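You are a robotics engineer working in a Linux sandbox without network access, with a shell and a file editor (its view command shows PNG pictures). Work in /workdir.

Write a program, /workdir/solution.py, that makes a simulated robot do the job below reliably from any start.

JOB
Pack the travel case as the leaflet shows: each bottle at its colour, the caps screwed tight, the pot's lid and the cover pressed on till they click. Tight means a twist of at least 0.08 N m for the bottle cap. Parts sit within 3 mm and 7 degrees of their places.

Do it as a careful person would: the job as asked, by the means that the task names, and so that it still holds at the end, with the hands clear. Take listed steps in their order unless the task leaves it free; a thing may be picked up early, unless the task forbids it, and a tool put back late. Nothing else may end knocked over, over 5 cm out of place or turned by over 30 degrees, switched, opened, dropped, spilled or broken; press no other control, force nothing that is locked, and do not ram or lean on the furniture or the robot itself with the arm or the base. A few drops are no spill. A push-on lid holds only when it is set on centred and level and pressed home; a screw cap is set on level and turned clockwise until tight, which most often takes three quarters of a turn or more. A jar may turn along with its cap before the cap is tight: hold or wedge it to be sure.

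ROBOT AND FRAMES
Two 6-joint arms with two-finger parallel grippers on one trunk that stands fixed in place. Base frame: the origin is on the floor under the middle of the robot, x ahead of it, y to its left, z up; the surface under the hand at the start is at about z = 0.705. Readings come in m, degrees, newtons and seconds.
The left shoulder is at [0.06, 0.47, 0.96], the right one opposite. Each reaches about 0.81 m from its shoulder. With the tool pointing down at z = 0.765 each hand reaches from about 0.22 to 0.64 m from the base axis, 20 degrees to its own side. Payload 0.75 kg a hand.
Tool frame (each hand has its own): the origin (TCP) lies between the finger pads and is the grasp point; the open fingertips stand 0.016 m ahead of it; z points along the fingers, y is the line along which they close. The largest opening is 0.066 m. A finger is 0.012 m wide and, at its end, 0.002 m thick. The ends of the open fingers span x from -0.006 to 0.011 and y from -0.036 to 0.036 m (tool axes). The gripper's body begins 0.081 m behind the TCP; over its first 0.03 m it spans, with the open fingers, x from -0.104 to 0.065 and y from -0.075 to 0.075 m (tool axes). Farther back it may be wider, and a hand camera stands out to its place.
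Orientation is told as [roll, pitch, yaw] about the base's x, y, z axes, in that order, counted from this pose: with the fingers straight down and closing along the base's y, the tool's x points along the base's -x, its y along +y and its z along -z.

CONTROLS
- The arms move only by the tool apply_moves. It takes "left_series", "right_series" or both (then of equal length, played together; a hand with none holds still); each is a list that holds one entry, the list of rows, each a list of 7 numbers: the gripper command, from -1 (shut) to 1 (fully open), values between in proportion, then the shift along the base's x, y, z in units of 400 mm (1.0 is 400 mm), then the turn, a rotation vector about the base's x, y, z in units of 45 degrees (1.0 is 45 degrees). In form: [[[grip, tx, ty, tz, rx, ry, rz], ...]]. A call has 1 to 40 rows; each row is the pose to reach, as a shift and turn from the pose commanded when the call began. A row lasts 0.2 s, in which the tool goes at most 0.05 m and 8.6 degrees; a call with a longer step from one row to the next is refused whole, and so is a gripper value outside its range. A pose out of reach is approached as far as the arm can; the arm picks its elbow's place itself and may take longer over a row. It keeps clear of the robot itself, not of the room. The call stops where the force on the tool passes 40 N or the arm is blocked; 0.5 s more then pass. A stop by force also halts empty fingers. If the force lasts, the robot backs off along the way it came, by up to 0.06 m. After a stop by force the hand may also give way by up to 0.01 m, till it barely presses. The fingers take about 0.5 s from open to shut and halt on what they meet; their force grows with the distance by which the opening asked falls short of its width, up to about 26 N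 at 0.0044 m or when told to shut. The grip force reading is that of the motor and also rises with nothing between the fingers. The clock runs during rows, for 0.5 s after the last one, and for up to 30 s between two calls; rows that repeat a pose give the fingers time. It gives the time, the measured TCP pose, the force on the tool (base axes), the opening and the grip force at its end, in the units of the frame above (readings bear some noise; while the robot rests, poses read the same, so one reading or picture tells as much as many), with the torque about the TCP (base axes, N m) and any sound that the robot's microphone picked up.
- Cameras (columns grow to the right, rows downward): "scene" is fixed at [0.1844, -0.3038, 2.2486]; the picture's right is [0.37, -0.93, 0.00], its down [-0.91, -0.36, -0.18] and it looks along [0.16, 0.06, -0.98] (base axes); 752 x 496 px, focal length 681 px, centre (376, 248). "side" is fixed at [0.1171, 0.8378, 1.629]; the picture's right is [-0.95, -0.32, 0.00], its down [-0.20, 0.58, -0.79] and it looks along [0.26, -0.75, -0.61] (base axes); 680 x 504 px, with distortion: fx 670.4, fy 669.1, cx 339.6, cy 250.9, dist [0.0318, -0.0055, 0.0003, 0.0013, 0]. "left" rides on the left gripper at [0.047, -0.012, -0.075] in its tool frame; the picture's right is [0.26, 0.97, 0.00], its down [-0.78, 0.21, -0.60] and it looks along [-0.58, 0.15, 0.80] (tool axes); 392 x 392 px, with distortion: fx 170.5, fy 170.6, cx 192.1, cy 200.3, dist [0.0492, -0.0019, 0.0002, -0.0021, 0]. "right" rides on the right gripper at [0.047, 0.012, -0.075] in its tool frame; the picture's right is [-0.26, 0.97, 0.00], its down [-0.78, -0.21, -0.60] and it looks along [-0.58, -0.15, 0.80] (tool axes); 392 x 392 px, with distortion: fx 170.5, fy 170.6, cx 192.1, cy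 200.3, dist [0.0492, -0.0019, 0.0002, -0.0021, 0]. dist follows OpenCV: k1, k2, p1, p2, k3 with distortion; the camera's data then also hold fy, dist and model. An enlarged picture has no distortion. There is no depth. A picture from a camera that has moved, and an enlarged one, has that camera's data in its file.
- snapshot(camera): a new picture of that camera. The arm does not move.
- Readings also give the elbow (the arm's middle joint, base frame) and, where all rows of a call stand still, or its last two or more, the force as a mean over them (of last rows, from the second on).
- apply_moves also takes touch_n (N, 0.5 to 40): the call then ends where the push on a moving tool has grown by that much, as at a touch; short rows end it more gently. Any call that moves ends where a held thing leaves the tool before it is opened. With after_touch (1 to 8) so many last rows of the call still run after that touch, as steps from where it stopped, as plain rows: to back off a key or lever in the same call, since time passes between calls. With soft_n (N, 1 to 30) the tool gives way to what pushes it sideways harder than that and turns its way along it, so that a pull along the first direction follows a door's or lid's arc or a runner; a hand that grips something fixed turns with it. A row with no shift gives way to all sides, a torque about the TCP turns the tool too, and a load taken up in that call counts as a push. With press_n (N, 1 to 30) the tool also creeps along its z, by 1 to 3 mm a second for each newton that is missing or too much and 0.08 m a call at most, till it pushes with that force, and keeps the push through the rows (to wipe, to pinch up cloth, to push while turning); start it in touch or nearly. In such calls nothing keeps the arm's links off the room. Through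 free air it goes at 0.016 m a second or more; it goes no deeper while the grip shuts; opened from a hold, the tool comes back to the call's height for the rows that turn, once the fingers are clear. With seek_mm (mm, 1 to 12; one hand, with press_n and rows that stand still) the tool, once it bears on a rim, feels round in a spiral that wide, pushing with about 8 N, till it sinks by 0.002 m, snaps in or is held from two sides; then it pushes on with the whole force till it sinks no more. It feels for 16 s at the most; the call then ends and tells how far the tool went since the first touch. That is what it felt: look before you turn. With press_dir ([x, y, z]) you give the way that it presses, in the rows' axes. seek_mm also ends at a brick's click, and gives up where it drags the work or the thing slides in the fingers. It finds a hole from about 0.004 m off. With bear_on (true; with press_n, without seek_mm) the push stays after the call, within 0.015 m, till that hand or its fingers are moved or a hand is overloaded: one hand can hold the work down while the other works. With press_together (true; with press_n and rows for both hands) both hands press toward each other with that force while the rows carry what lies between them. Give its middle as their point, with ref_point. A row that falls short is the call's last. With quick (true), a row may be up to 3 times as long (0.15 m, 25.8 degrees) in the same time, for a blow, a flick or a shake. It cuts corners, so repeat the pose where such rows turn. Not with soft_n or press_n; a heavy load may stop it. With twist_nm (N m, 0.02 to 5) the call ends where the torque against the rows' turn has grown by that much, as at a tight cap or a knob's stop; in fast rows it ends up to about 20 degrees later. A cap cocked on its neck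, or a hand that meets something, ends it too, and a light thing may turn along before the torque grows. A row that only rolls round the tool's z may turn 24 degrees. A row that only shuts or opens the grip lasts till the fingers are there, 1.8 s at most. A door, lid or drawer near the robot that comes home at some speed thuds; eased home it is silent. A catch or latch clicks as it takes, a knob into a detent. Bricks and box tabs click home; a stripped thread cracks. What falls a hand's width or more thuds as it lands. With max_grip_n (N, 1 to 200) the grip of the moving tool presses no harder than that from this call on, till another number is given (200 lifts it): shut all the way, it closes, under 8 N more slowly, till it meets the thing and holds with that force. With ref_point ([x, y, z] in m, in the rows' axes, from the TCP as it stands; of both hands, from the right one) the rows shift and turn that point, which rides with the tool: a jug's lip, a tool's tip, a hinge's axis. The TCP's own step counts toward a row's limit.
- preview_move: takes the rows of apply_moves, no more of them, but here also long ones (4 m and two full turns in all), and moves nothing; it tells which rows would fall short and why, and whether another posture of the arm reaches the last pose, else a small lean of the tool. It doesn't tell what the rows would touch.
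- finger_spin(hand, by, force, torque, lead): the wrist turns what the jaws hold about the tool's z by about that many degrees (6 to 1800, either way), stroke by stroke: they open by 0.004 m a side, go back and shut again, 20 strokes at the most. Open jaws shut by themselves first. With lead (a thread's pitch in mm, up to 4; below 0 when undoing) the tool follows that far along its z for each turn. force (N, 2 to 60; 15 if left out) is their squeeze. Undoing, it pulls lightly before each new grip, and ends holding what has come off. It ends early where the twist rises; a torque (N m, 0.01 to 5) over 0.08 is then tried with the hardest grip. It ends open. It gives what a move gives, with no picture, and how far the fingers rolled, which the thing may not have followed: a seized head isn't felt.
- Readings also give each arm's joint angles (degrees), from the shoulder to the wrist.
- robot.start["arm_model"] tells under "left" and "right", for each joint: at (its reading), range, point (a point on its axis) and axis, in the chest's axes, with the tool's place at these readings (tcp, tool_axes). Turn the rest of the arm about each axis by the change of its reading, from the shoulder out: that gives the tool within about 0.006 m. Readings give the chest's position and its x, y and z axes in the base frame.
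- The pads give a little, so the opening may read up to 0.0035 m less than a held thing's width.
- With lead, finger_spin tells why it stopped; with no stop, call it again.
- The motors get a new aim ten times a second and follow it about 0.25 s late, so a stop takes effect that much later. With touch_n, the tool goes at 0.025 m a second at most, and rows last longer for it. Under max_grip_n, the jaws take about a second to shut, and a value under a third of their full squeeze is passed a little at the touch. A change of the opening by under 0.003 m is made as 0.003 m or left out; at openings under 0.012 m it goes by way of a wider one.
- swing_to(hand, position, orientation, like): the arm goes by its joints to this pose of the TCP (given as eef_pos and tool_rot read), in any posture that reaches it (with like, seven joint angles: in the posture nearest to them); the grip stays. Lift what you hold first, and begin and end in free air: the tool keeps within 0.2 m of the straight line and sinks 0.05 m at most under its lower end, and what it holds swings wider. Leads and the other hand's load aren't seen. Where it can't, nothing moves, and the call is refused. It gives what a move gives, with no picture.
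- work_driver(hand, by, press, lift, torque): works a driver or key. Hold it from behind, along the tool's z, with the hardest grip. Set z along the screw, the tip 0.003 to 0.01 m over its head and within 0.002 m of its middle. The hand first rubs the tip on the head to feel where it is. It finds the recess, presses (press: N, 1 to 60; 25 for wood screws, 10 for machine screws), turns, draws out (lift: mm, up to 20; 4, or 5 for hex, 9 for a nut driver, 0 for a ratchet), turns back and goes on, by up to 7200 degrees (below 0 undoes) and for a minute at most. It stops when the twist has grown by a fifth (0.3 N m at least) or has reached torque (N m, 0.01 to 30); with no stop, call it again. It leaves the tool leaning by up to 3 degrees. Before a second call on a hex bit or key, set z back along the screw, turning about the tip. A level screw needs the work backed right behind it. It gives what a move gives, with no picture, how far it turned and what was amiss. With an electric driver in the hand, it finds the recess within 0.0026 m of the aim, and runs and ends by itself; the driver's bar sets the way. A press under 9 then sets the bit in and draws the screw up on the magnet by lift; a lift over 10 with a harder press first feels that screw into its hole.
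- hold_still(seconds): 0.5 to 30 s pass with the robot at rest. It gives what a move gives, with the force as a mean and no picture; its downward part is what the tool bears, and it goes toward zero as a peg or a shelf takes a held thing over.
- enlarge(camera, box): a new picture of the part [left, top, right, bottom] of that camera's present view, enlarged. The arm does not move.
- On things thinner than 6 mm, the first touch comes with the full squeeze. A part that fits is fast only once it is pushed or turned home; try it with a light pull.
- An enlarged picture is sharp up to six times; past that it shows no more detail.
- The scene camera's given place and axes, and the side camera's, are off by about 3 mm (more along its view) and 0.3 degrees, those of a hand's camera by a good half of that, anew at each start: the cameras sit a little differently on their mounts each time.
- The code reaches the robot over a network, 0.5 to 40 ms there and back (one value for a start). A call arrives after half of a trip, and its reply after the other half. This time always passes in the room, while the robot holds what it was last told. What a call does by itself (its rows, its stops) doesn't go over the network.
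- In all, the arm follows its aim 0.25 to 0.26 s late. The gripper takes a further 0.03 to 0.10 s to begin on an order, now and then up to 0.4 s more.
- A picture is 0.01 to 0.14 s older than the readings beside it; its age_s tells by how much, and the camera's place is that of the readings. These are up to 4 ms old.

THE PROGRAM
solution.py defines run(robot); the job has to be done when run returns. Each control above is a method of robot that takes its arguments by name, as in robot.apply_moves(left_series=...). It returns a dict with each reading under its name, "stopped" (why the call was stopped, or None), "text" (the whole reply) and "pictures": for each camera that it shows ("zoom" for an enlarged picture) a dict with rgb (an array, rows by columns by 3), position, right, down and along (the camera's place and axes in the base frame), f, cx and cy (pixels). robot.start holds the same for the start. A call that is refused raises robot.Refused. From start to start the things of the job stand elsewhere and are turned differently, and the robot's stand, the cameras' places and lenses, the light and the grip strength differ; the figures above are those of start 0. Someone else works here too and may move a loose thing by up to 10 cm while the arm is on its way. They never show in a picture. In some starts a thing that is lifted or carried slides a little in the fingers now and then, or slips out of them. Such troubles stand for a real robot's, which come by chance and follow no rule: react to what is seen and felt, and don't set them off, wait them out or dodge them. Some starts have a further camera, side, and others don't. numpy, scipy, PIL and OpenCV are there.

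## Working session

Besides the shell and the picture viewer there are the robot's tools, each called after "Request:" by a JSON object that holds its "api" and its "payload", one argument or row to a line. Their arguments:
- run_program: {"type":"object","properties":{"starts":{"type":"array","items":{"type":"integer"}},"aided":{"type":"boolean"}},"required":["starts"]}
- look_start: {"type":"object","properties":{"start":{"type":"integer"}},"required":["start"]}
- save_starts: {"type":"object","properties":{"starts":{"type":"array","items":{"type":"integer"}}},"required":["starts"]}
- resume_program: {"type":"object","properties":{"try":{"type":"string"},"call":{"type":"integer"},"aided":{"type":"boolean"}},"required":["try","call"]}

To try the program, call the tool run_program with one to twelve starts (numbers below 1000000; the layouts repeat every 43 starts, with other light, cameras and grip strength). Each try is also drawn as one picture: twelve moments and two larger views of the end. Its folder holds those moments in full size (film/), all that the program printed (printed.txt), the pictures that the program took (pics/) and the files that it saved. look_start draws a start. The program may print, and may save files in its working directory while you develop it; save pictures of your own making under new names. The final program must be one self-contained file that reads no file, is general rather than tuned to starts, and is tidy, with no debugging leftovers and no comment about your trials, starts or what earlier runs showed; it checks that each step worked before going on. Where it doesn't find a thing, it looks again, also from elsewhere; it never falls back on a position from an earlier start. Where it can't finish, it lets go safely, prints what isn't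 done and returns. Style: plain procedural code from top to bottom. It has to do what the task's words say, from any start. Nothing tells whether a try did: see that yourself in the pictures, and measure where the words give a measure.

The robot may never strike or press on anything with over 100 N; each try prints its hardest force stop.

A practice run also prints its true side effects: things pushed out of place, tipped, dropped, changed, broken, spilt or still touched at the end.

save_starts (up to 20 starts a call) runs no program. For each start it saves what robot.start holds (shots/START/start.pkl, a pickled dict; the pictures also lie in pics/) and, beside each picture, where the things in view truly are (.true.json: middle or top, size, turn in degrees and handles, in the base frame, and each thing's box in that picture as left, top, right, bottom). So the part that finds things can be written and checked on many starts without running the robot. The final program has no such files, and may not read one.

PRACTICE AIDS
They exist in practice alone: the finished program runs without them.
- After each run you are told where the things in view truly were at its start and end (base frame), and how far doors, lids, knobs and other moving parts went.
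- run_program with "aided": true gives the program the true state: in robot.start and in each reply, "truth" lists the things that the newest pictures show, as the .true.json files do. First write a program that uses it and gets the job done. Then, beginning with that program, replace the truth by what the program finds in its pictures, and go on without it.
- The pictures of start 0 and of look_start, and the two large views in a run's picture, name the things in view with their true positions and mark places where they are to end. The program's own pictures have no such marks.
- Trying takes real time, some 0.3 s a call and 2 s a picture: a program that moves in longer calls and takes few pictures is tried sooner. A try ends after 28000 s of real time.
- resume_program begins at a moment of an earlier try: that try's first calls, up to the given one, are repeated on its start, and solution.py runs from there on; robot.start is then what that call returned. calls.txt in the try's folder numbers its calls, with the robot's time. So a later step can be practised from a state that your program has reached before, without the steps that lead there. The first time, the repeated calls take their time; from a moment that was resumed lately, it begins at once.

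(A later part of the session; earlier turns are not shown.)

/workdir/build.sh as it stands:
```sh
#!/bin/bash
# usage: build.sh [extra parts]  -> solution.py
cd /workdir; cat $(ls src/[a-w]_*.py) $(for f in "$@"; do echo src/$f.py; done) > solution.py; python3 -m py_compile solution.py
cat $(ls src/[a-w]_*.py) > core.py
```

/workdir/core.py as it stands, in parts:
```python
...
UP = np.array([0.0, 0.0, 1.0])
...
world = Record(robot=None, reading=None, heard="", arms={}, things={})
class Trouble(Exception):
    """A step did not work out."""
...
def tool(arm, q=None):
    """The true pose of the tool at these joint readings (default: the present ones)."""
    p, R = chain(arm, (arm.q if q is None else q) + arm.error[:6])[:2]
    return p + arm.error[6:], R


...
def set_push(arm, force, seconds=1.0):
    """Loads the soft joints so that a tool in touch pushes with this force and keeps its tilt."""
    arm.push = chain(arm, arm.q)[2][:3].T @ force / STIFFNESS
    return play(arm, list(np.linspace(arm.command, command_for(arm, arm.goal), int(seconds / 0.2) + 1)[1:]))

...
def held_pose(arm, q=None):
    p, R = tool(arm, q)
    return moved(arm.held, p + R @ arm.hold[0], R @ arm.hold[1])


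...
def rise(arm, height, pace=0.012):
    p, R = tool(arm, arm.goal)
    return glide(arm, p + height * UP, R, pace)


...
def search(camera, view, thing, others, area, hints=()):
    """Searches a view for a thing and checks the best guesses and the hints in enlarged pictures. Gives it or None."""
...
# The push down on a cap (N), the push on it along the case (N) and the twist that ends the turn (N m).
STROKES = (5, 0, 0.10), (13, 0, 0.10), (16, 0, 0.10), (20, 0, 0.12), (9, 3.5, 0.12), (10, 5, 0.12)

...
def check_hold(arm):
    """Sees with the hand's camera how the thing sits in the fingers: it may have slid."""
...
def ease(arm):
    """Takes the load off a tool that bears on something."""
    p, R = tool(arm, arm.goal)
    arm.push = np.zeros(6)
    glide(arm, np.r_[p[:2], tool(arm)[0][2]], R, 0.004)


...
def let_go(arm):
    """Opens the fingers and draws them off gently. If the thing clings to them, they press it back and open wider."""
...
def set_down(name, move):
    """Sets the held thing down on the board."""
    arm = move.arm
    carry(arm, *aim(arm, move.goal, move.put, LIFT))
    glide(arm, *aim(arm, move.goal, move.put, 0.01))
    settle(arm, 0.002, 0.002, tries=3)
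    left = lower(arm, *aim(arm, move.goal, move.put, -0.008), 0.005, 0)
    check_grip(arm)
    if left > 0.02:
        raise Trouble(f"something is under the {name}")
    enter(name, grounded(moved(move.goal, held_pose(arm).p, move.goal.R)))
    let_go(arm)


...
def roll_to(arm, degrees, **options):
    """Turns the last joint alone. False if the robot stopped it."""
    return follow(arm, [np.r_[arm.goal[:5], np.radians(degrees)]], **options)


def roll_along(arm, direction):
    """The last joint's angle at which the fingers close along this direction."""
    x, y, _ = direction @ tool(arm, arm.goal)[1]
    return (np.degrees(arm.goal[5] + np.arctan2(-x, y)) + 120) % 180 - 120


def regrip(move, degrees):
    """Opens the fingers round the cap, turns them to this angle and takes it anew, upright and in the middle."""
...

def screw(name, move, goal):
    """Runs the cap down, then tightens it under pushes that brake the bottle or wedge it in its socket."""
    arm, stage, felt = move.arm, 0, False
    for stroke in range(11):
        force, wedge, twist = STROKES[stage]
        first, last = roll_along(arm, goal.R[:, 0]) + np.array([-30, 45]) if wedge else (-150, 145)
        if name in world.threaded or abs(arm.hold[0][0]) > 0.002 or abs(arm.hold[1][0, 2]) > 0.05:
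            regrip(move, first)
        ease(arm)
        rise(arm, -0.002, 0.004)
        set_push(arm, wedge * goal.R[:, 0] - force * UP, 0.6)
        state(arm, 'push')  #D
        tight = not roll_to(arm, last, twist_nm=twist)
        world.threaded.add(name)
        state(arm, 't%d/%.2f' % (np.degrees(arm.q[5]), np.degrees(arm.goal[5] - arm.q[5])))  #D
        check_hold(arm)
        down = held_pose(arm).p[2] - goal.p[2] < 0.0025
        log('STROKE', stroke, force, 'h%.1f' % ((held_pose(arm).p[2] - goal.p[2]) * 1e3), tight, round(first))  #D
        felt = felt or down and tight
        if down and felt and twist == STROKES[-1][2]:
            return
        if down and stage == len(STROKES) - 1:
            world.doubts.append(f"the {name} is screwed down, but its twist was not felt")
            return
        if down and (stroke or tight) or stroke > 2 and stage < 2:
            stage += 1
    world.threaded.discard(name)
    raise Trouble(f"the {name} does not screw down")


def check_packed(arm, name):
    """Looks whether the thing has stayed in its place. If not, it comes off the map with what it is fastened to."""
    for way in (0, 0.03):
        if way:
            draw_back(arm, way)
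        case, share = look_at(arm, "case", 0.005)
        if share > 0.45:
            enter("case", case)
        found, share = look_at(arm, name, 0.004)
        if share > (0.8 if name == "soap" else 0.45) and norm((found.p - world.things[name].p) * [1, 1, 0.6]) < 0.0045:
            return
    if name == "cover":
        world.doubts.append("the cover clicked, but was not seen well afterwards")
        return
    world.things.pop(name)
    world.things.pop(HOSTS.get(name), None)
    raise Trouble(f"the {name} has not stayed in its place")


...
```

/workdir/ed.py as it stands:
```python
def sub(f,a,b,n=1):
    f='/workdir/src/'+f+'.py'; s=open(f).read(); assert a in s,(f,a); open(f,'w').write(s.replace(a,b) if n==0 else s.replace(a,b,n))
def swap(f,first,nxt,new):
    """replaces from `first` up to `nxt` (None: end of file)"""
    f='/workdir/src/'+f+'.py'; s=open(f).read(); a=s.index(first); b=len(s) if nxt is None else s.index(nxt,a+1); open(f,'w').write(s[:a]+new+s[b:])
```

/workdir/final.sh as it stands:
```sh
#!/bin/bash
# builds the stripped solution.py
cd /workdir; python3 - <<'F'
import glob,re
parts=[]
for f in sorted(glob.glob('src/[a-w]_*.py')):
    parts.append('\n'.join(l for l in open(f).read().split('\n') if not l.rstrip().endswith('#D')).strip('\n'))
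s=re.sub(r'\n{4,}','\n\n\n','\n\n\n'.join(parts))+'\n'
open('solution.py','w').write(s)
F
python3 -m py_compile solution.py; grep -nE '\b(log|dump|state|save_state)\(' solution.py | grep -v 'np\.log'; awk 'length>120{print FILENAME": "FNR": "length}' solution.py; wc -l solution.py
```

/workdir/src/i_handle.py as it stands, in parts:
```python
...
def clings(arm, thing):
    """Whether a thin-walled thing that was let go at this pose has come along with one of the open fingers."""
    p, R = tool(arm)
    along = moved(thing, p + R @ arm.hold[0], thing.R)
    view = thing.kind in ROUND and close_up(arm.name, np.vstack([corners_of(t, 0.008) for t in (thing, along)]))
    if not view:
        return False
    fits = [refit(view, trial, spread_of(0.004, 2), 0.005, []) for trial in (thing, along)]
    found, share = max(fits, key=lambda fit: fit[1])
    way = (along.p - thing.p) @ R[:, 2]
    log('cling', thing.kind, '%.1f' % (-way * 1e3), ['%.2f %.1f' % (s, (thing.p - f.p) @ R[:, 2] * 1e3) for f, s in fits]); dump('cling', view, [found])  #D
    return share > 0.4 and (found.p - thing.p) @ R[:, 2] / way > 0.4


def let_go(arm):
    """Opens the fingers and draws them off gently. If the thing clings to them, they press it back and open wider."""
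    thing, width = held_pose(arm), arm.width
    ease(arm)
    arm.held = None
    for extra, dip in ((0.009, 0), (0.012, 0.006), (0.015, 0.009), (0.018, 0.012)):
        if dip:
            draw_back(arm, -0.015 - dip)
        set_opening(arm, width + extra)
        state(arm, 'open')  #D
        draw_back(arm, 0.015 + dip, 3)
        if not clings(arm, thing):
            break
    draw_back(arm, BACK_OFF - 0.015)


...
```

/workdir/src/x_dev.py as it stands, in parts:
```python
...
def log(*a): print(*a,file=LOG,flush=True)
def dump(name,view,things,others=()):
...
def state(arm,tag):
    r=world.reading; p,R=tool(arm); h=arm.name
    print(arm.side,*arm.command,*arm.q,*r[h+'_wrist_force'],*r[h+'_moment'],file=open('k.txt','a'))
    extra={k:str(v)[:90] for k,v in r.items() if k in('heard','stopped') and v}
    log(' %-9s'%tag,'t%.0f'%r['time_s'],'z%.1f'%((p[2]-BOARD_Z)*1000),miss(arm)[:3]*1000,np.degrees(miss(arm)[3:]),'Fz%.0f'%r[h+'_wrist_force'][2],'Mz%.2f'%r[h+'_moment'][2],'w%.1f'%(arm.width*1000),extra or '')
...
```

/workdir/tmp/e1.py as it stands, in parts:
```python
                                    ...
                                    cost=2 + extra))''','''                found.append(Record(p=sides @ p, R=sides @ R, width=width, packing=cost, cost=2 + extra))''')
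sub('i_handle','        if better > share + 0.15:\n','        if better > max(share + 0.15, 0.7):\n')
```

```bash
cd /workdir && for s in 92 93 95 96 98 99 100 101 102 104 105; do echo -n "$s: "; grep -E '^ push  |^ shut|^ t-?[0-9]+/|^STROKE' runs/039_start$s/log.txt | python3 -c "
import sys,re
z=None
for l in sys.stdin:
    if l.startswith('STROKE'):
        w=l.split()
        if w[1]=='0': print(end=' |')
        if w[2]!='5': print(' %s:%.1f'%(w[2],z0-z1),end='')
    elif l.startswith(' shut'): z0=float(re.search(r' z([\d.]+)',l)[1])
    elif not l.startswith(' push'): z1=float(re.search(r' z([\d.]+)',l)[1])
"; echo; done
```

```text
92:  | 13:3.6 16:6.5 20:9.6 | 13:3.6 16:6.9 20:8.5 | 13:6.8 16:4.1 20:3.9
93:  | 13:2.2 16:2.2 20:4.6 | 13:2.3 16:2.0 20:7.3 | 13:2.8 16:1.6 20:3.7
95:  | 13:1.8 16:1.0 20:1.3 | 13:1.8 16:1.4 20:2.2 | 13:1.7 16:2.5 20:1.4
96:  | 13:6.4 16:10.4 20:5.3 | 13:4.6 16:9.5 20:9.2 | 13:4.9 16:4.5 20:8.8
98:  | 13:1.3 16:4.5 20:5.0 | 13:2.5 16:1.3 20:7.3 | 13:2.2 16:2.2 20:4.3
99:  | 13:1.1 16:0.9 20:0.9 | 13:2.8 16:1.1 20:1.4 | 13:2.2 16:1.8 20:1.7
100:  | 13:3.8 16:2.8 20:2.3 | 13:4.0 16:3.7 20:3.9 | 13:2.8 16:5.3 20:5.7
101:  | 13:2.0 16:2.0 20:3.1 | 13:2.7 16:1.5 20:2.3 | 13:2.4 16:1.7 20:3.6
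102:  | 13:3.4 16:5.5 20:5.8 | 13:3.3 16:3.3 20:7.7 | 13:3.4 16:4.3 20:4.8
104:  | 13:9.4 16:10.2 20:7.3 | 13:5.8 16:9.3 20:8.3 | 13:4.4 16:7.8 20:8.3
105:  | 13:2.8 16:1.1 20:4.4 | 13:2.9 16:1.2 20:10.7 | 13:1.5 16:1.2 20:8.2
```

```bash
cd /workdir && python3 - <<'F'
from ed import *
sub('i_handle','''(20, 0, 0.12), (9, 3.5, 0.12), (10, 5, 0.12)''','''(20, 0, 0.12), (8, 3.5, 0.12), (8, 5, 0.12)
HARDEST = 3    # the stroke with the hardest push; those after it wedge the bottle''')
swap('i_handle','def screw(','def check_packed','''def screw(name, move, goal):
    """Runs the cap down, then tightens it under pushes that brake the bottle or wedge it in its socket."""
    arm, stage, felt = move.arm, 0, False
    for stroke in range(11):
        force, wedge, twist = STROKES[stage]
        first, last = roll_along(arm, goal.R[:, 0]) + np.array([-30, 45]) if wedge else (-150, 145)
        if name in world.threaded or abs(arm.hold[0][0]) > 0.002 or abs(arm.hold[1][0, 2]) > 0.05:
            regrip(move, first)
        height = tool(arm)[0][2]
        ease(arm)
        rise(arm, -0.002, 0.004)
        set_push(arm, wedge * goal.R[:, 0] - force * UP, 0.6)
        state(arm, 'push')  #D
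        tight = not roll_to(arm, last, twist_nm=twist)
        world.threaded.add(name)
        state(arm, 't%d/%.2f' % (np.degrees(arm.q[5]), np.degrees(arm.goal[5] - arm.q[5])))  #D
        check_hold(arm)
        down = held_pose(arm).p[2] - goal.p[2] < 0.0025
        slid = stage > 0 and height - tool(arm)[0][2] > 0.007    # fingertips on the bottle's shoulder turn no cap
        log('STROKE', stroke, force, 'h%.1f' % ((held_pose(arm).p[2] - goal.p[2]) * 1e3), tight, wedge, round(first), 'drop%.1f' % ((height - tool(arm)[0][2]) * 1e3))  #D
        felt = felt or down and tight and not slid
        if down and felt and stage >= HARDEST:
            return
        if down and stage == len(STROKES) - 1:
            world.doubts.append(f"the {name} is screwed down, but its twist was not felt")
            return
        if down and slid:
            stage = max(stage, HARDEST) + 1
        elif down and (stroke or tight) or stroke > 2 and stage < 2:
            stage += 1
    world.threaded.discard(name)
    raise Trouble(f"the {name} does not screw down")


''')
F
./build.sh x_dev x_res
```

```text
(no output)
```

Request:
{"api": "resume_program", "payload": {
  "try": "039_start104",
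  "call": 287,
  "aided": true
}}

```text
start 104: the program ran to its end; ended at 503 s after 79 calls; force stops 0; side effects: none; picture: runs/047_start104/film.png
truly, at the start (base frame, m): travel case middle [0.41, -0.07, 0.726], turned -90.0 degrees; pink travel bottle middle [0.541, 0.109, 0.75], turned 11.0 degrees; yellow travel bottle middle [0.475, 0.053, 0.75], turned -113.0 degrees; green travel bottle middle [0.41, 0.15, 0.75], turned -90.0 degrees; travel cream pot middle [0.322, -0.221, 0.729], turned 40.0 degrees; guest soap middle [0.251, -0.308, 0.739], turned -103.0 degrees; bottle cap middle [0.314, -0.013, 0.72], turned 132.0 degrees; bottle cap middle [0.299, 0.066, 0.72], turned 83.0 degrees; bottle cap middle [0.349, 0.16, 0.72], turned 20.0 degrees; pot lid middle [0.315, -0.309, 0.717], turned -17.0 degrees; clear case cover middle [0.536, -0.18, 0.739], turned -54.0 degrees; travel kit board middle [0.405, -0.07, 0.708], turned -90.0 degrees; cotton wipe middle [0.69, -0.283, 0.707], its own corners [[0.649, -0.333, 0.706], [0.714, -0.34, 0.708], [0.73, -0.233, 0.706], [0.665, -0.226, 0.707]], 100% lying open; travel case leaflet middle [0.424, -0.587, 0.838], turned -112.0 degrees; cotton wipe middle [0.726, -0.403, 0.726], its own corners [[0.73, -0.446, 0.724], [0.763, -0.388, 0.724], [0.764, -0.385, 0.726], [0.732, -0.443, 0.727]], 57% lying open; cotton wipe middle [0.722, -0.401, 0.721], its own corners [[0.717, -0.359, 0.721], [0.685, -0.417, 0.72], [0.684, -0.419, 0.722], [0.716, -0.361, 0.724]], 57% lying open
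truly, at the end (base frame, m): travel case middle [0.398, -0.096, 0.726], turned -78.0 degrees; pink travel bottle middle [0.382, -0.019, 0.756], turned -44.0 degrees; yellow travel bottle middle [0.39, -0.056, 0.756], turned -101.0 degrees; green travel bottle middle [0.397, -0.093, 0.756], turned -3.0 degrees; travel cream pot middle [0.322, -0.221, 0.729], turned 40.0 degrees; guest soap middle [0.251, -0.308, 0.739], turned -103.0 degrees; bottle cap middle [0.314, -0.013, 0.72], turned 132.0 degrees; bottle cap middle [0.382, -0.019, 0.792], turned 150.0 degrees; bottle cap middle [0.349, 0.16, 0.72], turned 20.0 degrees; pot lid middle [0.315, -0.309, 0.717], turned -17.0 degrees; clear case cover middle [0.536, -0.18, 0.739], turned -54.0 degrees; travel kit board middle [0.405, -0.07, 0.708], turned -90.0 degrees; travel case leaflet middle [0.424, -0.587, 0.838], turned -112.0 degrees; cotton wipe middle [0.69, -0.283, 0.707], its own corners [[0.649, -0.333, 0.706], [0.714, -0.34, 0.708], [0.73, -0.233, 0.706], [0.665, -0.226, 0.707]], 100% lying open
[]
```

```bash
cd /workdir; grep -v '^   \[' runs/047_start104/log.txt | cut -c1-150 | tail -30; python3 tang.py 047_start104
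```

```text
 t144/0.70 t407 z93.9 [ 1.3 -0.9  1.8] [-0.2 -0.1 -0.6] Fz7 Mz0.02 w23.6 
held cap [-0.1  0.  -1.2] [-0.1  0.2 -0. ] 1.00
STROKE 1 5 h0.1 False 0 -150 drop3.8
 back      t425 z94.4 [ 1.  -1.2  2.5] [-0.3 -0.3  0. ] Fz2 Mz0.01 w30.4 
 shut      t426 z94.2 [ 0.8 -1.1  2.7] [-0.2 -0.2  0. ] Fz2 Mz0.00 w23.9 
held cap [-0.8  0.1 -1.1] [ 0.4 -0.4  0. ] 1.00
 push      t429 z92.1 [-0.5 -1.2  0.2] [-0.1  0.2  0.1] Fz18 Mz-0.01 w23.6 
 t52/0.00  t438 z89.4 [0. 0. 0.] [0. 0. 0.] Fz3 Mz-0.07 w23.6 {'stopped': 'stopped in row 29 (left hand): the torque grew by the amount asked; the com
held cap [-0.8  0.2 -2.2] [-0.5  0.   0. ] 0.96
STROKE 2 13 h-1.7 True 0 -150 drop4.9
 back      t451 z95.2 [-0.2 -0.5  0.2] [0.4 0.5 0.2] Fz-1 Mz0.01 w31.6 
 shut      t452 z95.3 [-0.2 -0.4  0.1] [0.4 0.5 0.2] Fz-0 Mz0.03 w24.2 
held cap [-0.7  0.1 -1. ] [-0.6 -0.3  0. ] 1.00
 push      t455 z92.1 [ 0.  -1.7  1.2] [0.3 0.3 0.1] Fz17 Mz0.01 w24.2 
 t144/1.00 t470 z88.0 [ 1.5 -2.9  5.3] [-0.8  0.1 -0.8] Fz15 Mz0.15 w23.9 
held cap [-1.   0.1 -0.8] [-1.7 -0.2 -0. ] 0.51
SLID [ 1.8 -0.1 -7.1] [-0.7 -2.2  0.1] 1.00
STROKE 3 16 h-0.8 False 0 -150 drop7.3
 back      t487 z97.3 [ 0.3  0.  -0.8] [0.6 0.3 0.2] Fz2 Mz0.04 w31.0 
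 shut      t489 z96.9 [ 0.5 -0.3 -0.5] [ 0.6  0.4 -0.2] Fz9 Mz-0.03 w24.2 
held cap [-0.9  0.1 -0.5] [-0.6 -0.5 -0. ] 1.00
 push      t491 z96.9 [ 3.1  2.5 -2.1] [1.  0.2 0.1] Fz12 Mz0.00 w24.2 
 t-71/0.00 t494 z92.8 [0. 0. 0.] [0. 0. 0.] Fz5 Mz-0.06 w23.6 {'stopped': 'stopped in row 5 (left hand): the torque grew by the amount asked; the comm
held cap [-0.2 -0.1  0.6] [ 0.7 -0.2  0. ] 0.09
SLID [-2.4  0.  -4.7] [ 0.1 -1.8  0. ] 1.00
STROKE 4 8 h0.2 True 3.5 -100 drop4.1
 open      t497 z92.3 [ 0.2 -0.3  0.5] [-0.  -0.  -0.1] Fz1 Mz-0.01 w32.5 
cling cap 8.1 ['0.98 -0.2', '0.96 0.1']
look case [-1.3  2.5  0. ] [ 0.  -0.  -0.2] 0.79
look pink cap [-0.9  0.2 -0.4] [ 0. -0. -0.] 1.00
047_start104
  pi | 13N 712 b64 F18/3 M-0.07 lag0.0 T52 | 16N 712 b286 F17/15 M0.15 lag1.0 | 8N 712 b11 F12/5 M-0.06 lag0.0 T-71
```

```bash
cd /workdir && python3 - <<'F'
from ed import *
swap('i_handle','''    way = (along.p - thing.p) @ R[:, 2]''','\n\n\ndef let_go','''    way, come = ((thing.p - other.p) @ R[:, 2] for other in (along, found))
    log('cling', thing.kind, '%.1f' % (way * 1e3), ['%.2f %.1f' % (s, (thing.p - f.p) @ R[:, 2] * 1e3) for f, s in fits]); dump('cling', view, [found])  #D
    return share > 0.4 and come > max(0.003, 0.4 * way)''')
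F
grep -n -A32 '^def clings' src/i_handle.py | grep -v '#D'; ./final.sh; ./build.sh x_dev; cp -r src bak/c14; cat mock.py | head -30; OMP_NUM_THREADS=1 timeout 500 python3 mock.py 3 2>&1 | tail -5
```

```text
160:def clings(arm, thing):
161-    """Whether a thin-walled thing that was let go at this pose has come along with one of the open fingers."""
162-    p, R = tool(arm)
163-    along = moved(thing, p + R @ arm.hold[0], thing.R)
164-    view = thing.kind in ROUND and close_up(arm.name, np.vstack([corners_of(t, 0.008) for t in (thing, along)]))
165-    if not view:
166-        return False
167-    fits = [refit(view, trial, spread_of(0.004, 2), 0.005, []) for trial in (thing, along)]
168-    found, share = max(fits, key=lambda fit: fit[1])
169-    way, come = ((thing.p - other.p) @ R[:, 2] for other in (along, found))
171-    return share > 0.4 and come > max(0.003, 0.4 * way)
172-
173-
174-def let_go(arm):
175-    """Opens the fingers and draws them off gently. If the thing clings to them, they press it back and open wider."""
176-    thing, width = held_pose(arm), arm.width
177-    ease(arm)
178-    arm.held = None
179-    for extra, dip in ((0.009, 0), (0.012, 0.006), (0.015, 0.009), (0.018, 0.012)):
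180-        if dip:
181-            draw_back(arm, -0.015 - dip)
182-        set_opening(arm, width + extra)
184-        draw_back(arm, 0.015 + dip, 3)
185-        if not clings(arm, thing):
186-            break
187-    draw_back(arm, BACK_OFF - 0.015)
188-
189-
190-def set_down(name, move):
191-    """Sets the held thing down on the board."""
192-    arm = move.arm
376:# Hue angle, its tolerance and the least saturation, in the plane of log(R/G) and log(B/G).
1894 solution.py
"""kinematic dry run: ideal arms, no vision"""
from tplan import *
import traceback
def play(arm,commands,pace=0.04,rest=0,**o):
    arm.q=arm.goal.copy(); arm.command=commands[-1]
    if arm.opening>0: arm.width=arm.opening
    elif not arm.held: arm.width=play.w-.0015
    if abs(arm.push).max()>0: world.heard+='snap'
    world.reading[arm.name+'_moment']=[0,0,.2]
    return not o.get("twist_nm")
S.log=lambda *a:(a[0]=='stands' and OUT.append(str([s[1] for s in a[1]])),S.DEBUG and print(*a)); S.play=play; S.regain_track=lambda arm:None; S.look_at=lambda arm,name,doubt:(world.things[name],1); S.check_hold=lambda arm:None
S.survey=lambda *a:[park(a) for a in world.arms.values()]; S.search_by_hand=lambda:None
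_take=S.take
def take(name,m): play.w=m.width; OUT.append(name[:2]+name.split()[-1][0]*(' ' in name)+':'+m.arm.name[0]+('%.0f'%(m.width*1e3) if name=='cover' else '')); _take(name,m)
_w=S.winding_way
def ww(*a):
    t=time.time(); w=_w(*a); OUT.append("RRT%.0fs"%(time.time()-t)); return w
S.winding_way=ww
S.take=take; Fake.Refused=KeyboardInterrupt
def pr(*a):
    e=sys.exc_info()[1]; OUT.append('!'+str(e)+' @'+'/'.join(f.name for f in traceback.extract_tb(e.__traceback__)[1:]))
    if sum(o[0]=='!' for o in OUT)>2: raise StopIteration
S.print=pr
if __name__=='__main__':
  for n in map(int,[a for a in sys.argv[1:] if a!='-v']):
    T=load(n); OUT=[]; t0=time.time()
    try:
        S.STEPS=[[k for k in names if k in T] for names in STEPS]; work()
        if to_do(sum(S.STEPS,[])): OUT.append('FAIL')
    except StopIteration: pass
                                   ~~~~~~~~^^^^^^^^^^^^^^^^^^^^^^^^^^^^^^^^^^^^^^^^^^^^^^^^^^^^^^^^^^^^^^^^^^^^^
  File "/workdir/core.py", line 595, in close_up
    reply = world.robot.enlarge(camera=camera, box=box)
            ^^^^^^^^^^^^^^^^^^^
AttributeError: 'Fake' object has no attribute 'enlarge'
```

```bash
cd /workdir && python3 - <<'F'
from ed import *
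sub('i_handle','''def let_go(arm):''','''def let_go(arm, placed_as=None):''')
sub('i_handle','''    thing, width = held_pose(arm), arm.width
    ease(arm)''','''    thing, width = placed_as or held_pose(arm), arm.width
    ease(arm)''')
sub('i_handle','''    let_go(arm)
    check_packed''','''    let_go(arm, goal)
    check_packed''')
sub('i_handle','''move.goal.R)))
    let_go(arm)''','''move.goal.R)))
    let_go(arm, world.things[name])''')
F
sed -i 's/S.check_hold=lambda arm:None/S.check_hold=lambda arm:None; S.clings=lambda *a:False/' mock.py; ./final.sh; ./build.sh x_dev; OMP_NUM_THREADS=1 timeout 500 python3 mock.py 3 2>&1 | tail -5; grep -n 'let_go' src/*.py
```

```text
376:# Hue angle, its tolerance and the least saturation, in the plane of log(R/G) and log(B/G).
1894 solution.py
3 15s ca:r pib:l yeb:l grb:l pic:r yec:l yec:r grc:l grc:r po:r li:r so:r co:r50 co:l14 [-3.6, inf]
src/i_handle.py:174:def let_go(arm, placed_as=None):
src/i_handle.py:201:    let_go(arm, world.things[name])
src/i_handle.py:384:    let_go(arm, goal)
src/i_handle.py:392:        let_go(arm)
src/i_handle.py:400:        let_go(arm)
src/w_main.py:65:                let_go(arm)
src/x_res.py:8:    enter(name,packed(name)); let_go(arm); check_packed(arm,name); print(world.doubts)
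```

Request:
{"api": "run_program", "payload": {
  "starts": [106,107,108,109,110,111,112,113,114,115,117,118]
}}

```text
start 106: the program ran to its end; ended at 1578 s after 1275 calls; force stops 0; side effects: none; picture: runs/048_start106/film.png
truly, at the start (base frame, m): travel case middle [0.401, -0.12, 0.726], turned 161.0 degrees; pink travel bottle middle [0.571, 0.172, 0.75], turned 125.0 degrees; yellow travel bottle middle [0.526, 0.1, 0.75], turned -135.0 degrees; green travel bottle middle [0.497, 0.251, 0.721], turned 3.0 degrees; travel cream pot middle [0.306, -0.222, 0.729], turned -171.0 degrees; guest soap middle [0.418, -0.001, 0.739], turned 32.0 degrees; bottle cap middle [0.336, 0.016, 0.72], turned -97.0 degrees; bottle cap middle [0.329, 0.11, 0.72], turned 37.0 degrees; bottle cap middle [0.36, 0.203, 0.717], turned 67.0 degrees; pot lid middle [0.302, -0.277, 0.717], turned 180.0 degrees; clear case cover middle [0.553, -0.257, 0.739], turned 169.0 degrees; travel kit board middle [0.453, -0.069, 0.708], turned -91.0 degrees
truly, at the end (base frame, m): travel case middle [0.357, -0.107, 0.726], turned 154.0 degrees; pink travel bottle middle [0.429, -0.142, 0.756], turned -152.0 degrees; yellow travel bottle middle [0.395, -0.125, 0.756], turned -15.0 degrees; green travel bottle middle [0.36, -0.109, 0.756], turned 93.0 degrees; travel cream pot middle [0.306, -0.222, 0.729], turned -171.0 degrees; guest soap middle [0.417, -0.002, 0.739], turned 32.0 degrees; bottle cap middle [0.395, -0.125, 0.792], turned 32.0 degrees; bottle cap middle [0.429, -0.142, 0.792], turned 37.0 degrees; bottle cap middle [0.36, -0.109, 0.792], turned 125.0 degrees; pot lid middle [0.301, -0.277, 0.717], turned 180.0 degrees; clear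 case cover middle [0.552, -0.257, 0.739], turned 169.0 degrees; travel case leaflet middle [0.438, -0.592, 0.838], turned -107.0 degrees
Setback: the green cap has not stayed in its place
Setback: no way was found to the next thing
Setback: no way was found to the next thing
Setback: no way was found to the next thing
Setback: no way was found to the next thing
Setback: no way was found to the next thing
Setback: no way was found to the next thing
Setback: no way was found to the next thing
Setback: no way was found to the next thing
Setback: no way was found to the next thing
Setback: no way was found to the next thing
Setback: no way was found to the next thing
Setback: no way was found to the next thing
Not done: green bottle, green cap, pot, lid, soap, cover

start 107: the program ran to its end; ended at 1847 s after 1699 calls; force stops 0; side effects: none; picture: runs/048_start107/film.png
truly, at the start (base frame, m): travel case middle [0.427, -0.051, 0.726], turned -82.0 degrees; pink travel bottle middle [0.567, 0.169, 0.75], turned 179.0 degrees; yellow travel bottle middle [0.465, 0.119, 0.75], turned 110.0 degrees; green travel bottle middle [0.4, 0.29, 0.721], turned -4.0 degrees; travel cream pot middle [0.336, -0.087, 0.729], turned -66.0 degrees; guest soap middle [0.519, -0.04, 0.739], turned 83.0 degrees; bottle cap middle [0.344, 0.004, 0.72], turned -57.0 degrees; bottle cap middle [0.299, 0.098, 0.72], turned -158.0 degrees; bottle cap middle [0.318, 0.161, 0.72], turned -114.0 degrees; pot lid middle [0.334, -0.25, 0.717], turned -130.0 degrees; clear case cover middle [0.558, -0.171, 0.759], turned -92.0 degrees; travel kit board middle [0.444, -0.032, 0.708], turned -92.0 degrees; travel case leaflet middle [0.455, -0.55, 0.838],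 turned -108.0 degrees
truly, at the end (base frame, m): travel case middle [0.496, 0.112, 0.726], turned -58.0 degrees; pink travel bottle middle [0.455, 0.179, 0.756], turned 50.0 degrees; yellow travel bottle middle [0.475, 0.146, 0.756], turned 70.0 degrees; green travel bottle middle [0.496, 0.114, 0.756], turned 151.0 degrees; travel cream pot middle [0.516, 0.078, 0.747], turned -113.0 degrees; guest soap middle [0.539, 0.044, 0.749], turned 122.0 degrees; bottle cap middle [0.475, 0.146, 0.792], turned 85.0 degrees; bottle cap middle [0.496, 0.114, 0.792], turned -15.0 degrees; bottle cap middle [0.455, 0.179, 0.792], turned -98.0 degrees; pot lid middle [0.516, 0.078, 0.764], turned 53.0 degrees; clear case cover middle [0.496, 0.112, 0.777], turned 122.0 degrees; travel case leaflet middle [0.455, -0.55, 0.838], turned -108.0 degrees
Setback: the green cap is not where it was
Setback: no way was found to the next thing
Setback: no way was found to the next thing
Setback: no way was found to the next thing
Setback: the right arm was stopped on its way
The case is packed.

start 108: the program ran to its end; ended at 1342 s after 1013 calls; force stops 0; side effects: none; picture: runs/048_start108/film.png
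truly, at the start (base frame, m): travel case middle [0.465, 0.025, 0.726], turned -1.0 degrees; pink travel bottle middle [0.516, 0.209, 0.75], turned -135.0 degrees; yellow travel bottle middle [0.489, 0.124, 0.75], turned 7.0 degrees; green travel bottle middle [0.44, 0.223, 0.75], turned -10.0 degrees; travel cream pot middle [0.408, -0.189, 0.729], turned 78.0 degrees; guest soap middle [0.358, -0.107, 0.739], turned -90.0 degrees; bottle cap middle [0.308, 0.109, 0.72], turned 51.0 degrees; bottle cap middle [0.301, 0.177, 0.72], turned -33.0 degrees; bottle cap middle [0.298, 0.241, 0.718], turned -39.0 degrees; pot lid middle [0.371, -0.248, 0.717], turned 17.0 degrees; clear case cover middle [0.612, -0.171, 0.739], turned -23.0 degrees; travel kit board middle [0.455, -0.02, 0.708], turned -90.0 degrees
truly, at the end (base frame, m): travel case middle [0.439, 0.051, 0.726], turned -4.0 degrees; pink travel bottle middle [0.36, 0.057, 0.756], turned 150.0 degrees; yellow travel bottle middle [0.398, 0.055, 0.756], turned -99.0 degrees; green travel bottle middle [0.436, 0.052, 0.756], turned 145.0 degrees; travel cream pot middle [0.478, 0.048, 0.747], turned -117.0 degrees; guest soap middle [0.519, 0.045, 0.749], turned -4.0 degrees; bottle cap middle [0.36, 0.057, 0.792], turned 142.0 degrees; bottle cap middle [0.398, 0.055, 0.792], turned -49.0 degrees; bottle cap middle [0.436, 0.052, 0.792], turned -156.0 degrees; pot lid middle [0.478, 0.048, 0.764], turned 134.0 degrees; clear case cover middle [0.439, 0.051, 0.777], turned 176.0 degrees; travel case leaflet middle [0.466, -0.544, 0.838], turned -111.0 degrees
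Setback: the cap is not in the fingers as it should be
The case is packed.

start 109: the program ran to its end; ended at 1348 s after 1035 calls; force stops 0; side effects: none; picture: runs/048_start109/film.png
truly, at the start (base frame, m): travel case middle [0.454, -0.013, 0.726], turned 104.0 degrees; pink travel bottle middle [0.58, 0.235, 0.75], turned 18.0 degrees; yellow travel bottle middle [0.561, 0.113, 0.75], turned 81.0 degrees; green travel bottle middle [0.471, 0.21, 0.75], turned 75.0 degrees; travel cream pot middle [0.333, -0.135, 0.729], turned 106.0 degrees; guest soap middle [0.31, 0.017, 0.739], turned -162.0 degrees; bottle cap middle [0.365, 0.049, 0.72], turned -165.0 degrees; bottle cap middle [0.339, 0.159, 0.72], turned 62.0 degrees; bottle cap middle [0.417, 0.206, 0.72], turned -116.0 degrees; pot lid middle [0.401, -0.191, 0.717], turned 95.0 degrees; clear case cover middle [0.581, -0.102, 0.759], turned -89.0 degrees; travel kit board middle [0.461, 0.032, 0.708], turned -89.0 degrees
truly, at the end (base frame, m): travel case middle [0.447, -0.049, 0.726], turned 102.0 degrees; pink travel bottle middle [0.464, -0.126, 0.756], turned -161.0 degrees; yellow travel bottle middle [0.456, -0.089, 0.756], turned -164.0 degrees; green travel bottle middle [0.448, -0.052, 0.756], turned -36.0 degrees; travel cream pot middle [0.439, -0.01, 0.747], turned 45.0 degrees; guest soap middle [0.43, 0.03, 0.749], turned 103.0 degrees; bottle cap middle [0.464, -0.126, 0.792], turned 3.0 degrees; bottle cap middle [0.448, -0.052, 0.792], turned -56.0 degrees; bottle cap middle [0.456, -0.089, 0.792], turned 5.0 degrees; pot lid middle [0.439, -0.01, 0.764], turned 93.0 degrees; clear case cover middle [0.447, -0.049, 0.777], turned -78.0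 degrees; travel case leaflet middle [0.46, -0.505, 0.838], turned -111.0 degrees
Setback: the lid lies otherwise than planned
The case is packed.

start 110: the program ran to its end; ended at 1163 s after 821 calls; force stops 0; side effects: none; picture: runs/048_start110/film.png
truly, at the start (base frame, m): travel case middle [0.41, -0.07, 0.726], turned -90.0 degrees; pink travel bottle middle [0.529, 0.131, 0.75], turned 47.0 degrees; yellow travel bottle middle [0.494, 0.065, 0.75], turned -70.0 degrees; green travel bottle middle [0.41, 0.15, 0.75], turned -90.0 degrees; travel cream pot middle [0.341, -0.119, 0.729], turned -67.0 degrees; guest soap middle [0.55, -0.211, 0.739], turned -109.0 degrees; bottle cap middle [0.271, 0.018, 0.72], turned -15.0 degrees; bottle cap middle [0.353, 0.106, 0.72], turned -64.0 degrees; bottle cap middle [0.332, 0.203, 0.714], turned -127.0 degrees; pot lid middle [0.266, -0.231, 0.717], turned -48.0 degrees; clear case cover middle [0.58, -0.142, 0.738], turned -8.0 degrees; travel kit board middle [0.405, -0.07, 0.708], turned -90.0 degrees
truly, at the end (base frame, m): travel case middle [0.403, -0.071, 0.726], turned -79.0 degrees; pink travel bottle middle [0.388, 0.006, 0.756], turned -78.0 degrees; yellow travel bottle middle [0.396, -0.031, 0.756], turned 135.0 degrees; green travel bottle middle [0.402, -0.069, 0.756], turned 10.0 degrees; travel cream pot middle [0.41, -0.11, 0.747], turned 35.0 degrees; guest soap middle [0.418, -0.151, 0.749], turned 101.0 degrees; bottle cap middle [0.402, -0.069, 0.792], turned 82.0 degrees; bottle cap middle [0.396, -0.031, 0.792], turned 75.0 degrees; bottle cap middle [0.388, 0.006, 0.792], turned -178.0 degrees; pot lid middle [0.41, -0.11, 0.764], turned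 -157.0 degrees; clear case cover middle [0.403, -0.071, 0.777], turned -79.0 degrees; travel case leaflet middle [0.418, -0.582, 0.838], turned -106.0 degrees
The case is packed.

start 111: the program ran to its end; ended at 1166 s after 836 calls; force stops 0; side effects: none; picture: runs/048_start111/film.png
truly, at the start (base frame, m): travel case middle [0.49, 0.006, 0.726], turned -173.0 degrees; pink travel bottle middle [0.526, 0.297, 0.721], turned 1.0 degrees; yellow travel bottle middle [0.551, 0.097, 0.75], turned 124.0 degrees; green travel bottle middle [0.46, 0.2, 0.75], turned -90.0 degrees; travel cream pot middle [0.327, -0.192, 0.729], turned -69.0 degrees; guest soap middle [0.461, -0.273, 0.739], turned 168.0 degrees; bottle cap middle [0.303, 0.021, 0.72], turned 37.0 degrees; bottle cap middle [0.312, 0.141, 0.72], turned 94.0 degrees; bottle cap middle [0.406, 0.169, 0.72], turned -112.0 degrees; pot lid middle [0.323, -0.265, 0.717], turned 1.0 degrees; clear case cover middle [0.573, -0.155, 0.759], turned -90.0 degrees; travel kit board middle [0.455, -0.02, 0.708], turned -90.0 degrees; travel case leaflet middle [0.448, -0.55, 0.838], turned -108.0 degrees
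truly, at the end (base frame, m): travel case middle [0.436, 0.074, 0.726], turned -129.0 degrees; pink travel bottle middle [0.485, 0.135, 0.756], turned 139.0 degrees; yellow travel bottle middle [0.462, 0.106, 0.756], turned -73.0 degrees; green travel bottle middle [0.438, 0.076, 0.756], turned 75.0 degrees; travel cream pot middle [0.412, 0.043, 0.747], turned 148.0 degrees; guest soap middle [0.386, 0.011, 0.749], turned -129.0 degrees; bottle cap middle [0.438, 0.076, 0.792], turned 64.0 degrees; bottle cap middle [0.485, 0.135, 0.792], turned -42.0 degrees; bottle cap middle [0.462, 0.106, 0.792], turned -119.0 degrees; pot lid middle [0.412, 0.043, 0.764], turned 174.0 degrees; clear case cover middle [0.436, 0.074, 0.777], turned -129.0 degrees; travel case leaflet middle [0.448, -0.55, 0.838], turned -108.0 degrees
The case is packed.

start 112: the program ran to its end; ended at 1342 s after 919 calls; force stops 0; side effects: none; picture: runs/048_start112/film.png
truly, at the start (base frame, m): travel case middle [0.36, -0.17, 0.726], turned -90.0 degrees; pink travel bottle middle [0.419, 0.15, 0.721], turned 3.0 degrees; yellow travel bottle middle [0.501, -0.034, 0.75], turned -88.0 degrees; green travel bottle middle [0.337, 0.006, 0.75], turned -119.0 degrees; travel cream pot middle [0.316, -0.313, 0.729], turned 101.0 degrees; guest soap middle [0.323, -0.386, 0.739], turned -174.0 degrees; bottle cap middle [0.279, -0.091, 0.72], turned -67.0 degrees; bottle cap middle [0.268, -0.01, 0.72], turned -90.0 degrees; bottle cap middle [0.255, 0.061, 0.72], turned -13.0 degrees; pot lid middle [0.236, -0.367, 0.717], turned -110.0 degrees; clear case cover middle [0.515, -0.293, 0.739], turned -7.0 degrees; travel kit board middle [0.355,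 -0.17, 0.708], turned -90.0 degrees; cotton wipe middle [0.64, -0.383, 0.707], its own corners [[0.599, -0.433, 0.706], [0.664, -0.439, 0.708], [0.681, -0.332, 0.706], [0.615, -0.326, 0.707]], 100% lying open; travel case leaflet middle [0.351, -0.692, 0.838], turned -111.0 degrees; cotton wipe middle [0.676, -0.503, 0.726], its own corners [[0.681, -0.545, 0.724], [0.713, -0.488, 0.724], [0.714, -0.485, 0.726], [0.682, -0.543, 0.727]], 57% lying open; cotton wipe middle [0.672, -0.501, 0.721], its own corners [[0.667, -0.459, 0.721], [0.635, -0.516, 0.72], [0.635, -0.519, 0.722], [0.666, -0.461, 0.724]], 57% lying open
truly, at the end (base frame, m): travel case middle [0.351, -0.194, 0.726], turned -92.0 degrees; pink travel bottle middle [0.353, -0.115, 0.756], turned -157.0 degrees; yellow travel bottle middle [0.352, -0.153, 0.756], turned -123.0 degrees; green travel bottle middle [0.351, -0.191, 0.756], turned 46.0 degrees; travel cream pot middle [0.349, -0.234, 0.747], turned 112.0 degrees; guest soap middle [0.348, -0.274, 0.749], turned -91.0 degrees; bottle cap middle [0.352, -0.153, 0.792], turned -64.0 degrees; bottle cap middle [0.353, -0.115, 0.792], turned -21.0 degrees; bottle cap middle [0.351, -0.191, 0.792], turned 15.0 degrees; pot lid middle [0.349, -0.234, 0.764], turned -176.0 degrees; clear case cover middle [0.351, -0.194, 0.777], turned 88.0 degrees; travel case leaflet middle [0.351, -0.692, 0.838], turned -111.0 degrees
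The case is packed.
Unsure: the yellow cap is screwed down, but its twist was not felt
Unsure: the green cap is screwed down, but its twist was not felt

start 113: the program ran to its end; ended at 1289 s after 903 calls; force stops 0; side effects: none; picture: runs/048_start113/film.png
truly, at the start (base frame, m): travel case middle [0.408, -0.034, 0.726], turned -89.0 degrees; pink travel bottle middle [0.548, 0.153, 0.75], turned 31.0 degrees; yellow travel bottle middle [0.48, 0.046, 0.75], turned 144.0 degrees; green travel bottle middle [0.441, 0.277, 0.721], turned -2.0 degrees; travel cream pot middle [0.335, -0.11, 0.729], turned 157.0 degrees; guest soap middle [0.338, -0.283, 0.739], turned 88.0 degrees; bottle cap middle [0.251, -0.002, 0.72], turned -6.0 degrees; bottle cap middle [0.286, 0.108, 0.72], turned -32.0 degrees; bottle cap middle [0.292, 0.195, 0.72], turned -121.0 degrees; pot lid middle [0.263, -0.214, 0.717], turned 65.0 degrees; clear case cover middle [0.543, -0.125, 0.739], turned -86.0 degrees; travel kit board middle [0.403, -0.034, 0.708], turned -89.0 degrees
truly, at the end (base frame, m): travel case middle [0.393, -0.031, 0.726], turned -89.0 degrees; pink travel bottle middle [0.392, 0.049, 0.756], turned 78.0 degrees; yellow travel bottle middle [0.392, 0.01, 0.756], turned 16.0 degrees; green travel bottle middle [0.393, -0.028, 0.756], turned -79.0 degrees; travel cream pot middle [0.394, -0.07, 0.747], turned 98.0 degrees; guest soap middle [0.395, -0.11, 0.749], turned -89.0 degrees; bottle cap middle [0.392, 0.01, 0.792], turned -57.0 degrees; bottle cap middle [0.393, -0.028, 0.792], turned -161.0 degrees; bottle cap middle [0.392, 0.049, 0.792], turned -142.0 degrees; pot lid middle [0.394, -0.07, 0.764],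 turned 141.0 degrees; clear case cover middle [0.393, -0.031, 0.777], turned 91.0 degrees; travel case leaflet middle [0.407, -0.548, 0.838], turned -107.0 degrees
The case is packed.

start 114: the program ran to its end; ended at 1347 s after 956 calls; force stops 0; side effects: none; picture: runs/048_start114/film.png
truly, at the start (base frame, m): travel case middle [0.41, 0.03, 0.726], turned -90.0 degrees; pink travel bottle middle [0.445, 0.354, 0.721], turned 4.0 degrees; yellow travel bottle middle [0.431, 0.182, 0.75], turned 172.0 degrees; green travel bottle middle [0.366, 0.241, 0.75], turned 178.0 degrees; travel cream pot middle [0.256, -0.141, 0.729], turned 118.0 degrees; guest soap middle [0.397, -0.115, 0.739], turned 141.0 degrees; bottle cap middle [0.271, 0.055, 0.72], turned -149.0 degrees; bottle cap middle [0.327, 0.174, 0.72], turned 29.0 degrees; bottle cap middle [0.24, 0.216, 0.719], turned -173.0 degrees; pot lid middle [0.31, -0.209, 0.717], turned -91.0 degrees; clear case cover middle [0.584, -0.093, 0.738], turned 26.0 degrees; travel kit board middle [0.405, 0.03, 0.708], turned -90.0 degrees
truly, at the end (base frame, m): travel case middle [0.285, 0.111, 0.726], turned -90.0 degrees; pink travel bottle middle [0.285, 0.191, 0.756], turned -148.0 degrees; yellow travel bottle middle [0.285, 0.152, 0.756], turned -14.0 degrees; green travel bottle middle [0.285, 0.114, 0.756], turned -137.0 degrees; travel cream pot middle [0.286, 0.073, 0.747], turned 70.0 degrees; guest soap middle [0.286, 0.032, 0.749], turned -90.0 degrees; bottle cap middle [0.285, 0.114, 0.792], turned 178.0 degrees; bottle cap middle [0.285, 0.191, 0.792], turned 91.0 degrees; bottle cap middle [0.285, 0.152, 0.792], turned 16.0 degrees; pot lid middle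 [0.286, 0.073, 0.764], turned 149.0 degrees; clear case cover middle [0.285, 0.111, 0.777], turned -90.0 degrees; travel case leaflet middle [0.405, -0.5, 0.838], turned -108.0 degrees
The case is packed.

start 115: the program ran to its end; ended at 1276 s after 930 calls; force stops 0; side effects: none; picture: runs/048_start115/film.png
truly, at the start (base frame, m): travel case middle [0.424, -0.083, 0.726], turned -90.0 degrees; pink travel bottle middle [0.564, 0.097, 0.75], turned 74.0 degrees; yellow travel bottle middle [0.51, 0.027, 0.75], turned 29.0 degrees; green travel bottle middle [0.466, 0.096, 0.75], turned -2.0 degrees; travel cream pot middle [0.284, -0.15, 0.729], turned -49.0 degrees; guest soap middle [0.459, -0.283, 0.739], turned -34.0 degrees; bottle cap middle [0.302, -0.063, 0.72], turned 48.0 degrees; bottle cap middle [0.329, 0.011, 0.72], turned -121.0 degrees; bottle cap middle [0.302, 0.164, 0.72], turned 44.0 degrees; pot lid middle [0.35, -0.323, 0.717], turned 42.0 degrees; clear case cover middle [0.577, -0.129, 0.739], turned 155.0 degrees; travel kit board middle [0.419, -0.083, 0.708], turned -90.0 degrees
truly, at the end (base frame, m): travel case middle [0.417, -0.149, 0.726], turned -84.0 degrees; pink travel bottle middle [0.408, -0.071, 0.756], turned -102.0 degrees; yellow travel bottle middle [0.412, -0.109, 0.756], turned -175.0 degrees; green travel bottle middle [0.416, -0.146, 0.756], turned 62.0 degrees; travel cream pot middle [0.421, -0.187, 0.747], turned 64.0 degrees; guest soap middle [0.426, -0.228, 0.749], turned 96.0 degrees; bottle cap middle [0.416, -0.146, 0.792], turned 47.0 degrees; bottle cap middle [0.412, -0.109, 0.792], turned -71.0 degrees; bottle cap middle [0.408, -0.071, 0.792], turned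 120.0 degrees; pot lid middle [0.421, -0.187, 0.764], turned 123.0 degrees; clear case cover middle [0.417, -0.149, 0.777], turned -84.0 degrees; travel case leaflet middle [0.405, -0.6, 0.838], turned -108.0 degrees
The case is packed.
Unsure: the yellow cap is screwed down, but its twist was not felt

start 117: the program ran to its end; ended at 1256 s after 908 calls; force stops 0; side effects: none; picture: runs/048_start117/film.png
truly, at the start (base frame, m): travel case middle [0.508, 0.04, 0.726], turned -4.0 degrees; pink travel bottle middle [0.572, 0.237, 0.75], turned 71.0 degrees; yellow travel bottle middle [0.539, 0.155, 0.75], turned -174.0 degrees; green travel bottle middle [0.503, 0.277, 0.75], turned 176.0 degrees; travel cream pot middle [0.36, -0.098, 0.729], turned -69.0 degrees; guest soap middle [0.517, -0.052, 0.739], turned 81.0 degrees; bottle cap middle [0.348, 0.099, 0.72], turned -33.0 degrees; bottle cap middle [0.322, 0.146, 0.72], turned 29.0 degrees; bottle cap middle [0.329, 0.21, 0.72], turned 75.0 degrees; pot lid middle [0.443, -0.165, 0.717], turned -15.0 degrees; clear case cover middle [0.619, -0.124, 0.739], turned 81.0 degrees; travel kit board middle [0.47, 0.024, 0.708], turned -89.0 degrees
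truly, at the end (base frame, m): travel case middle [0.437, 0.054, 0.726], turned 7.0 degrees; pink travel bottle middle [0.359, 0.045, 0.756], turned -3.0 degrees; yellow travel bottle middle [0.397, 0.05, 0.756], turned -35.0 degrees; green travel bottle middle [0.434, 0.054, 0.756], turned 151.0 degrees; travel cream pot middle [0.476, 0.058, 0.747], turned -23.0 degrees; guest soap middle [0.517, 0.064, 0.749], turned 7.0 degrees; bottle cap middle [0.434, 0.054, 0.792], turned -138.0 degrees; bottle cap middle [0.397, 0.05, 0.792], turned -104.0 degrees; bottle cap middle [0.359, 0.045, 0.792], turned 60.0 degrees; pot lid middle [0.476, 0.058, 0.764], turned 81.0 degrees; clear case cover middle [0.437, 0.054, 0.777], turned -173.0 degrees; travel case leaflet middle [0.479, -0.49, 0.838], turned -109.0 degrees
The case is packed.

start 118: the program ran to its end; ended at 1189 s after 899 calls; force stops 0; side effects: none; picture: runs/048_start118/film.png
truly, at the start (base frame, m): travel case middle [0.475, -0.026, 0.726], turned -90.0 degrees; pink travel bottle middle [0.573, 0.194, 0.75], turned -99.0 degrees; yellow travel bottle middle [0.53, 0.134, 0.75], turned -90.0 degrees; green travel bottle middle [0.516, 0.223, 0.75], turned -179.0 degrees; travel cream pot middle [0.336, -0.122, 0.729], turned -10.0 degrees; guest soap middle [0.409, -0.02, 0.739], turned 150.0 degrees; bottle cap middle [0.37, 0.04, 0.72], turned 22.0 degrees; bottle cap middle [0.319, 0.145, 0.72], turned -21.0 degrees; bottle cap middle [0.398, 0.24, 0.718], turned -177.0 degrees; pot lid middle [0.364, -0.268, 0.717], turned -124.0 degrees; clear case cover middle [0.553, -0.127, 0.739], turned 87.0 degrees; travel kit board middle [0.47, -0.026, 0.708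], turned -90.0 degrees
truly, at the end (base frame, m): travel case middle [0.461, 0.094, 0.726], turned -78.0 degrees; pink travel bottle middle [0.445, 0.171, 0.756], turned -50.0 degrees; yellow travel bottle middle [0.453, 0.134, 0.756], turned -51.0 degrees; green travel bottle middle [0.461, 0.096, 0.756], turned -78.0 degrees; travel cream pot middle [0.47, 0.056, 0.747], turned 1.0 degrees; guest soap middle [0.477, 0.016, 0.749], turned 102.0 degrees; bottle cap middle [0.461, 0.096, 0.792], turned 55.0 degrees; bottle cap middle [0.445, 0.171, 0.792], turned 97.0 degrees; bottle cap middle [0.453, 0.134, 0.792], turned -11.0 degrees; pot lid middle [0.47, 0.056, 0.764], turned 67.0 degrees; clear case cover middle [0.461, 0.094, 0.777], turned 102.0 degrees; travel case leaflet middle [0.443, -0.549, 0.838], turned -107.0 degrees
The case is packed.
```

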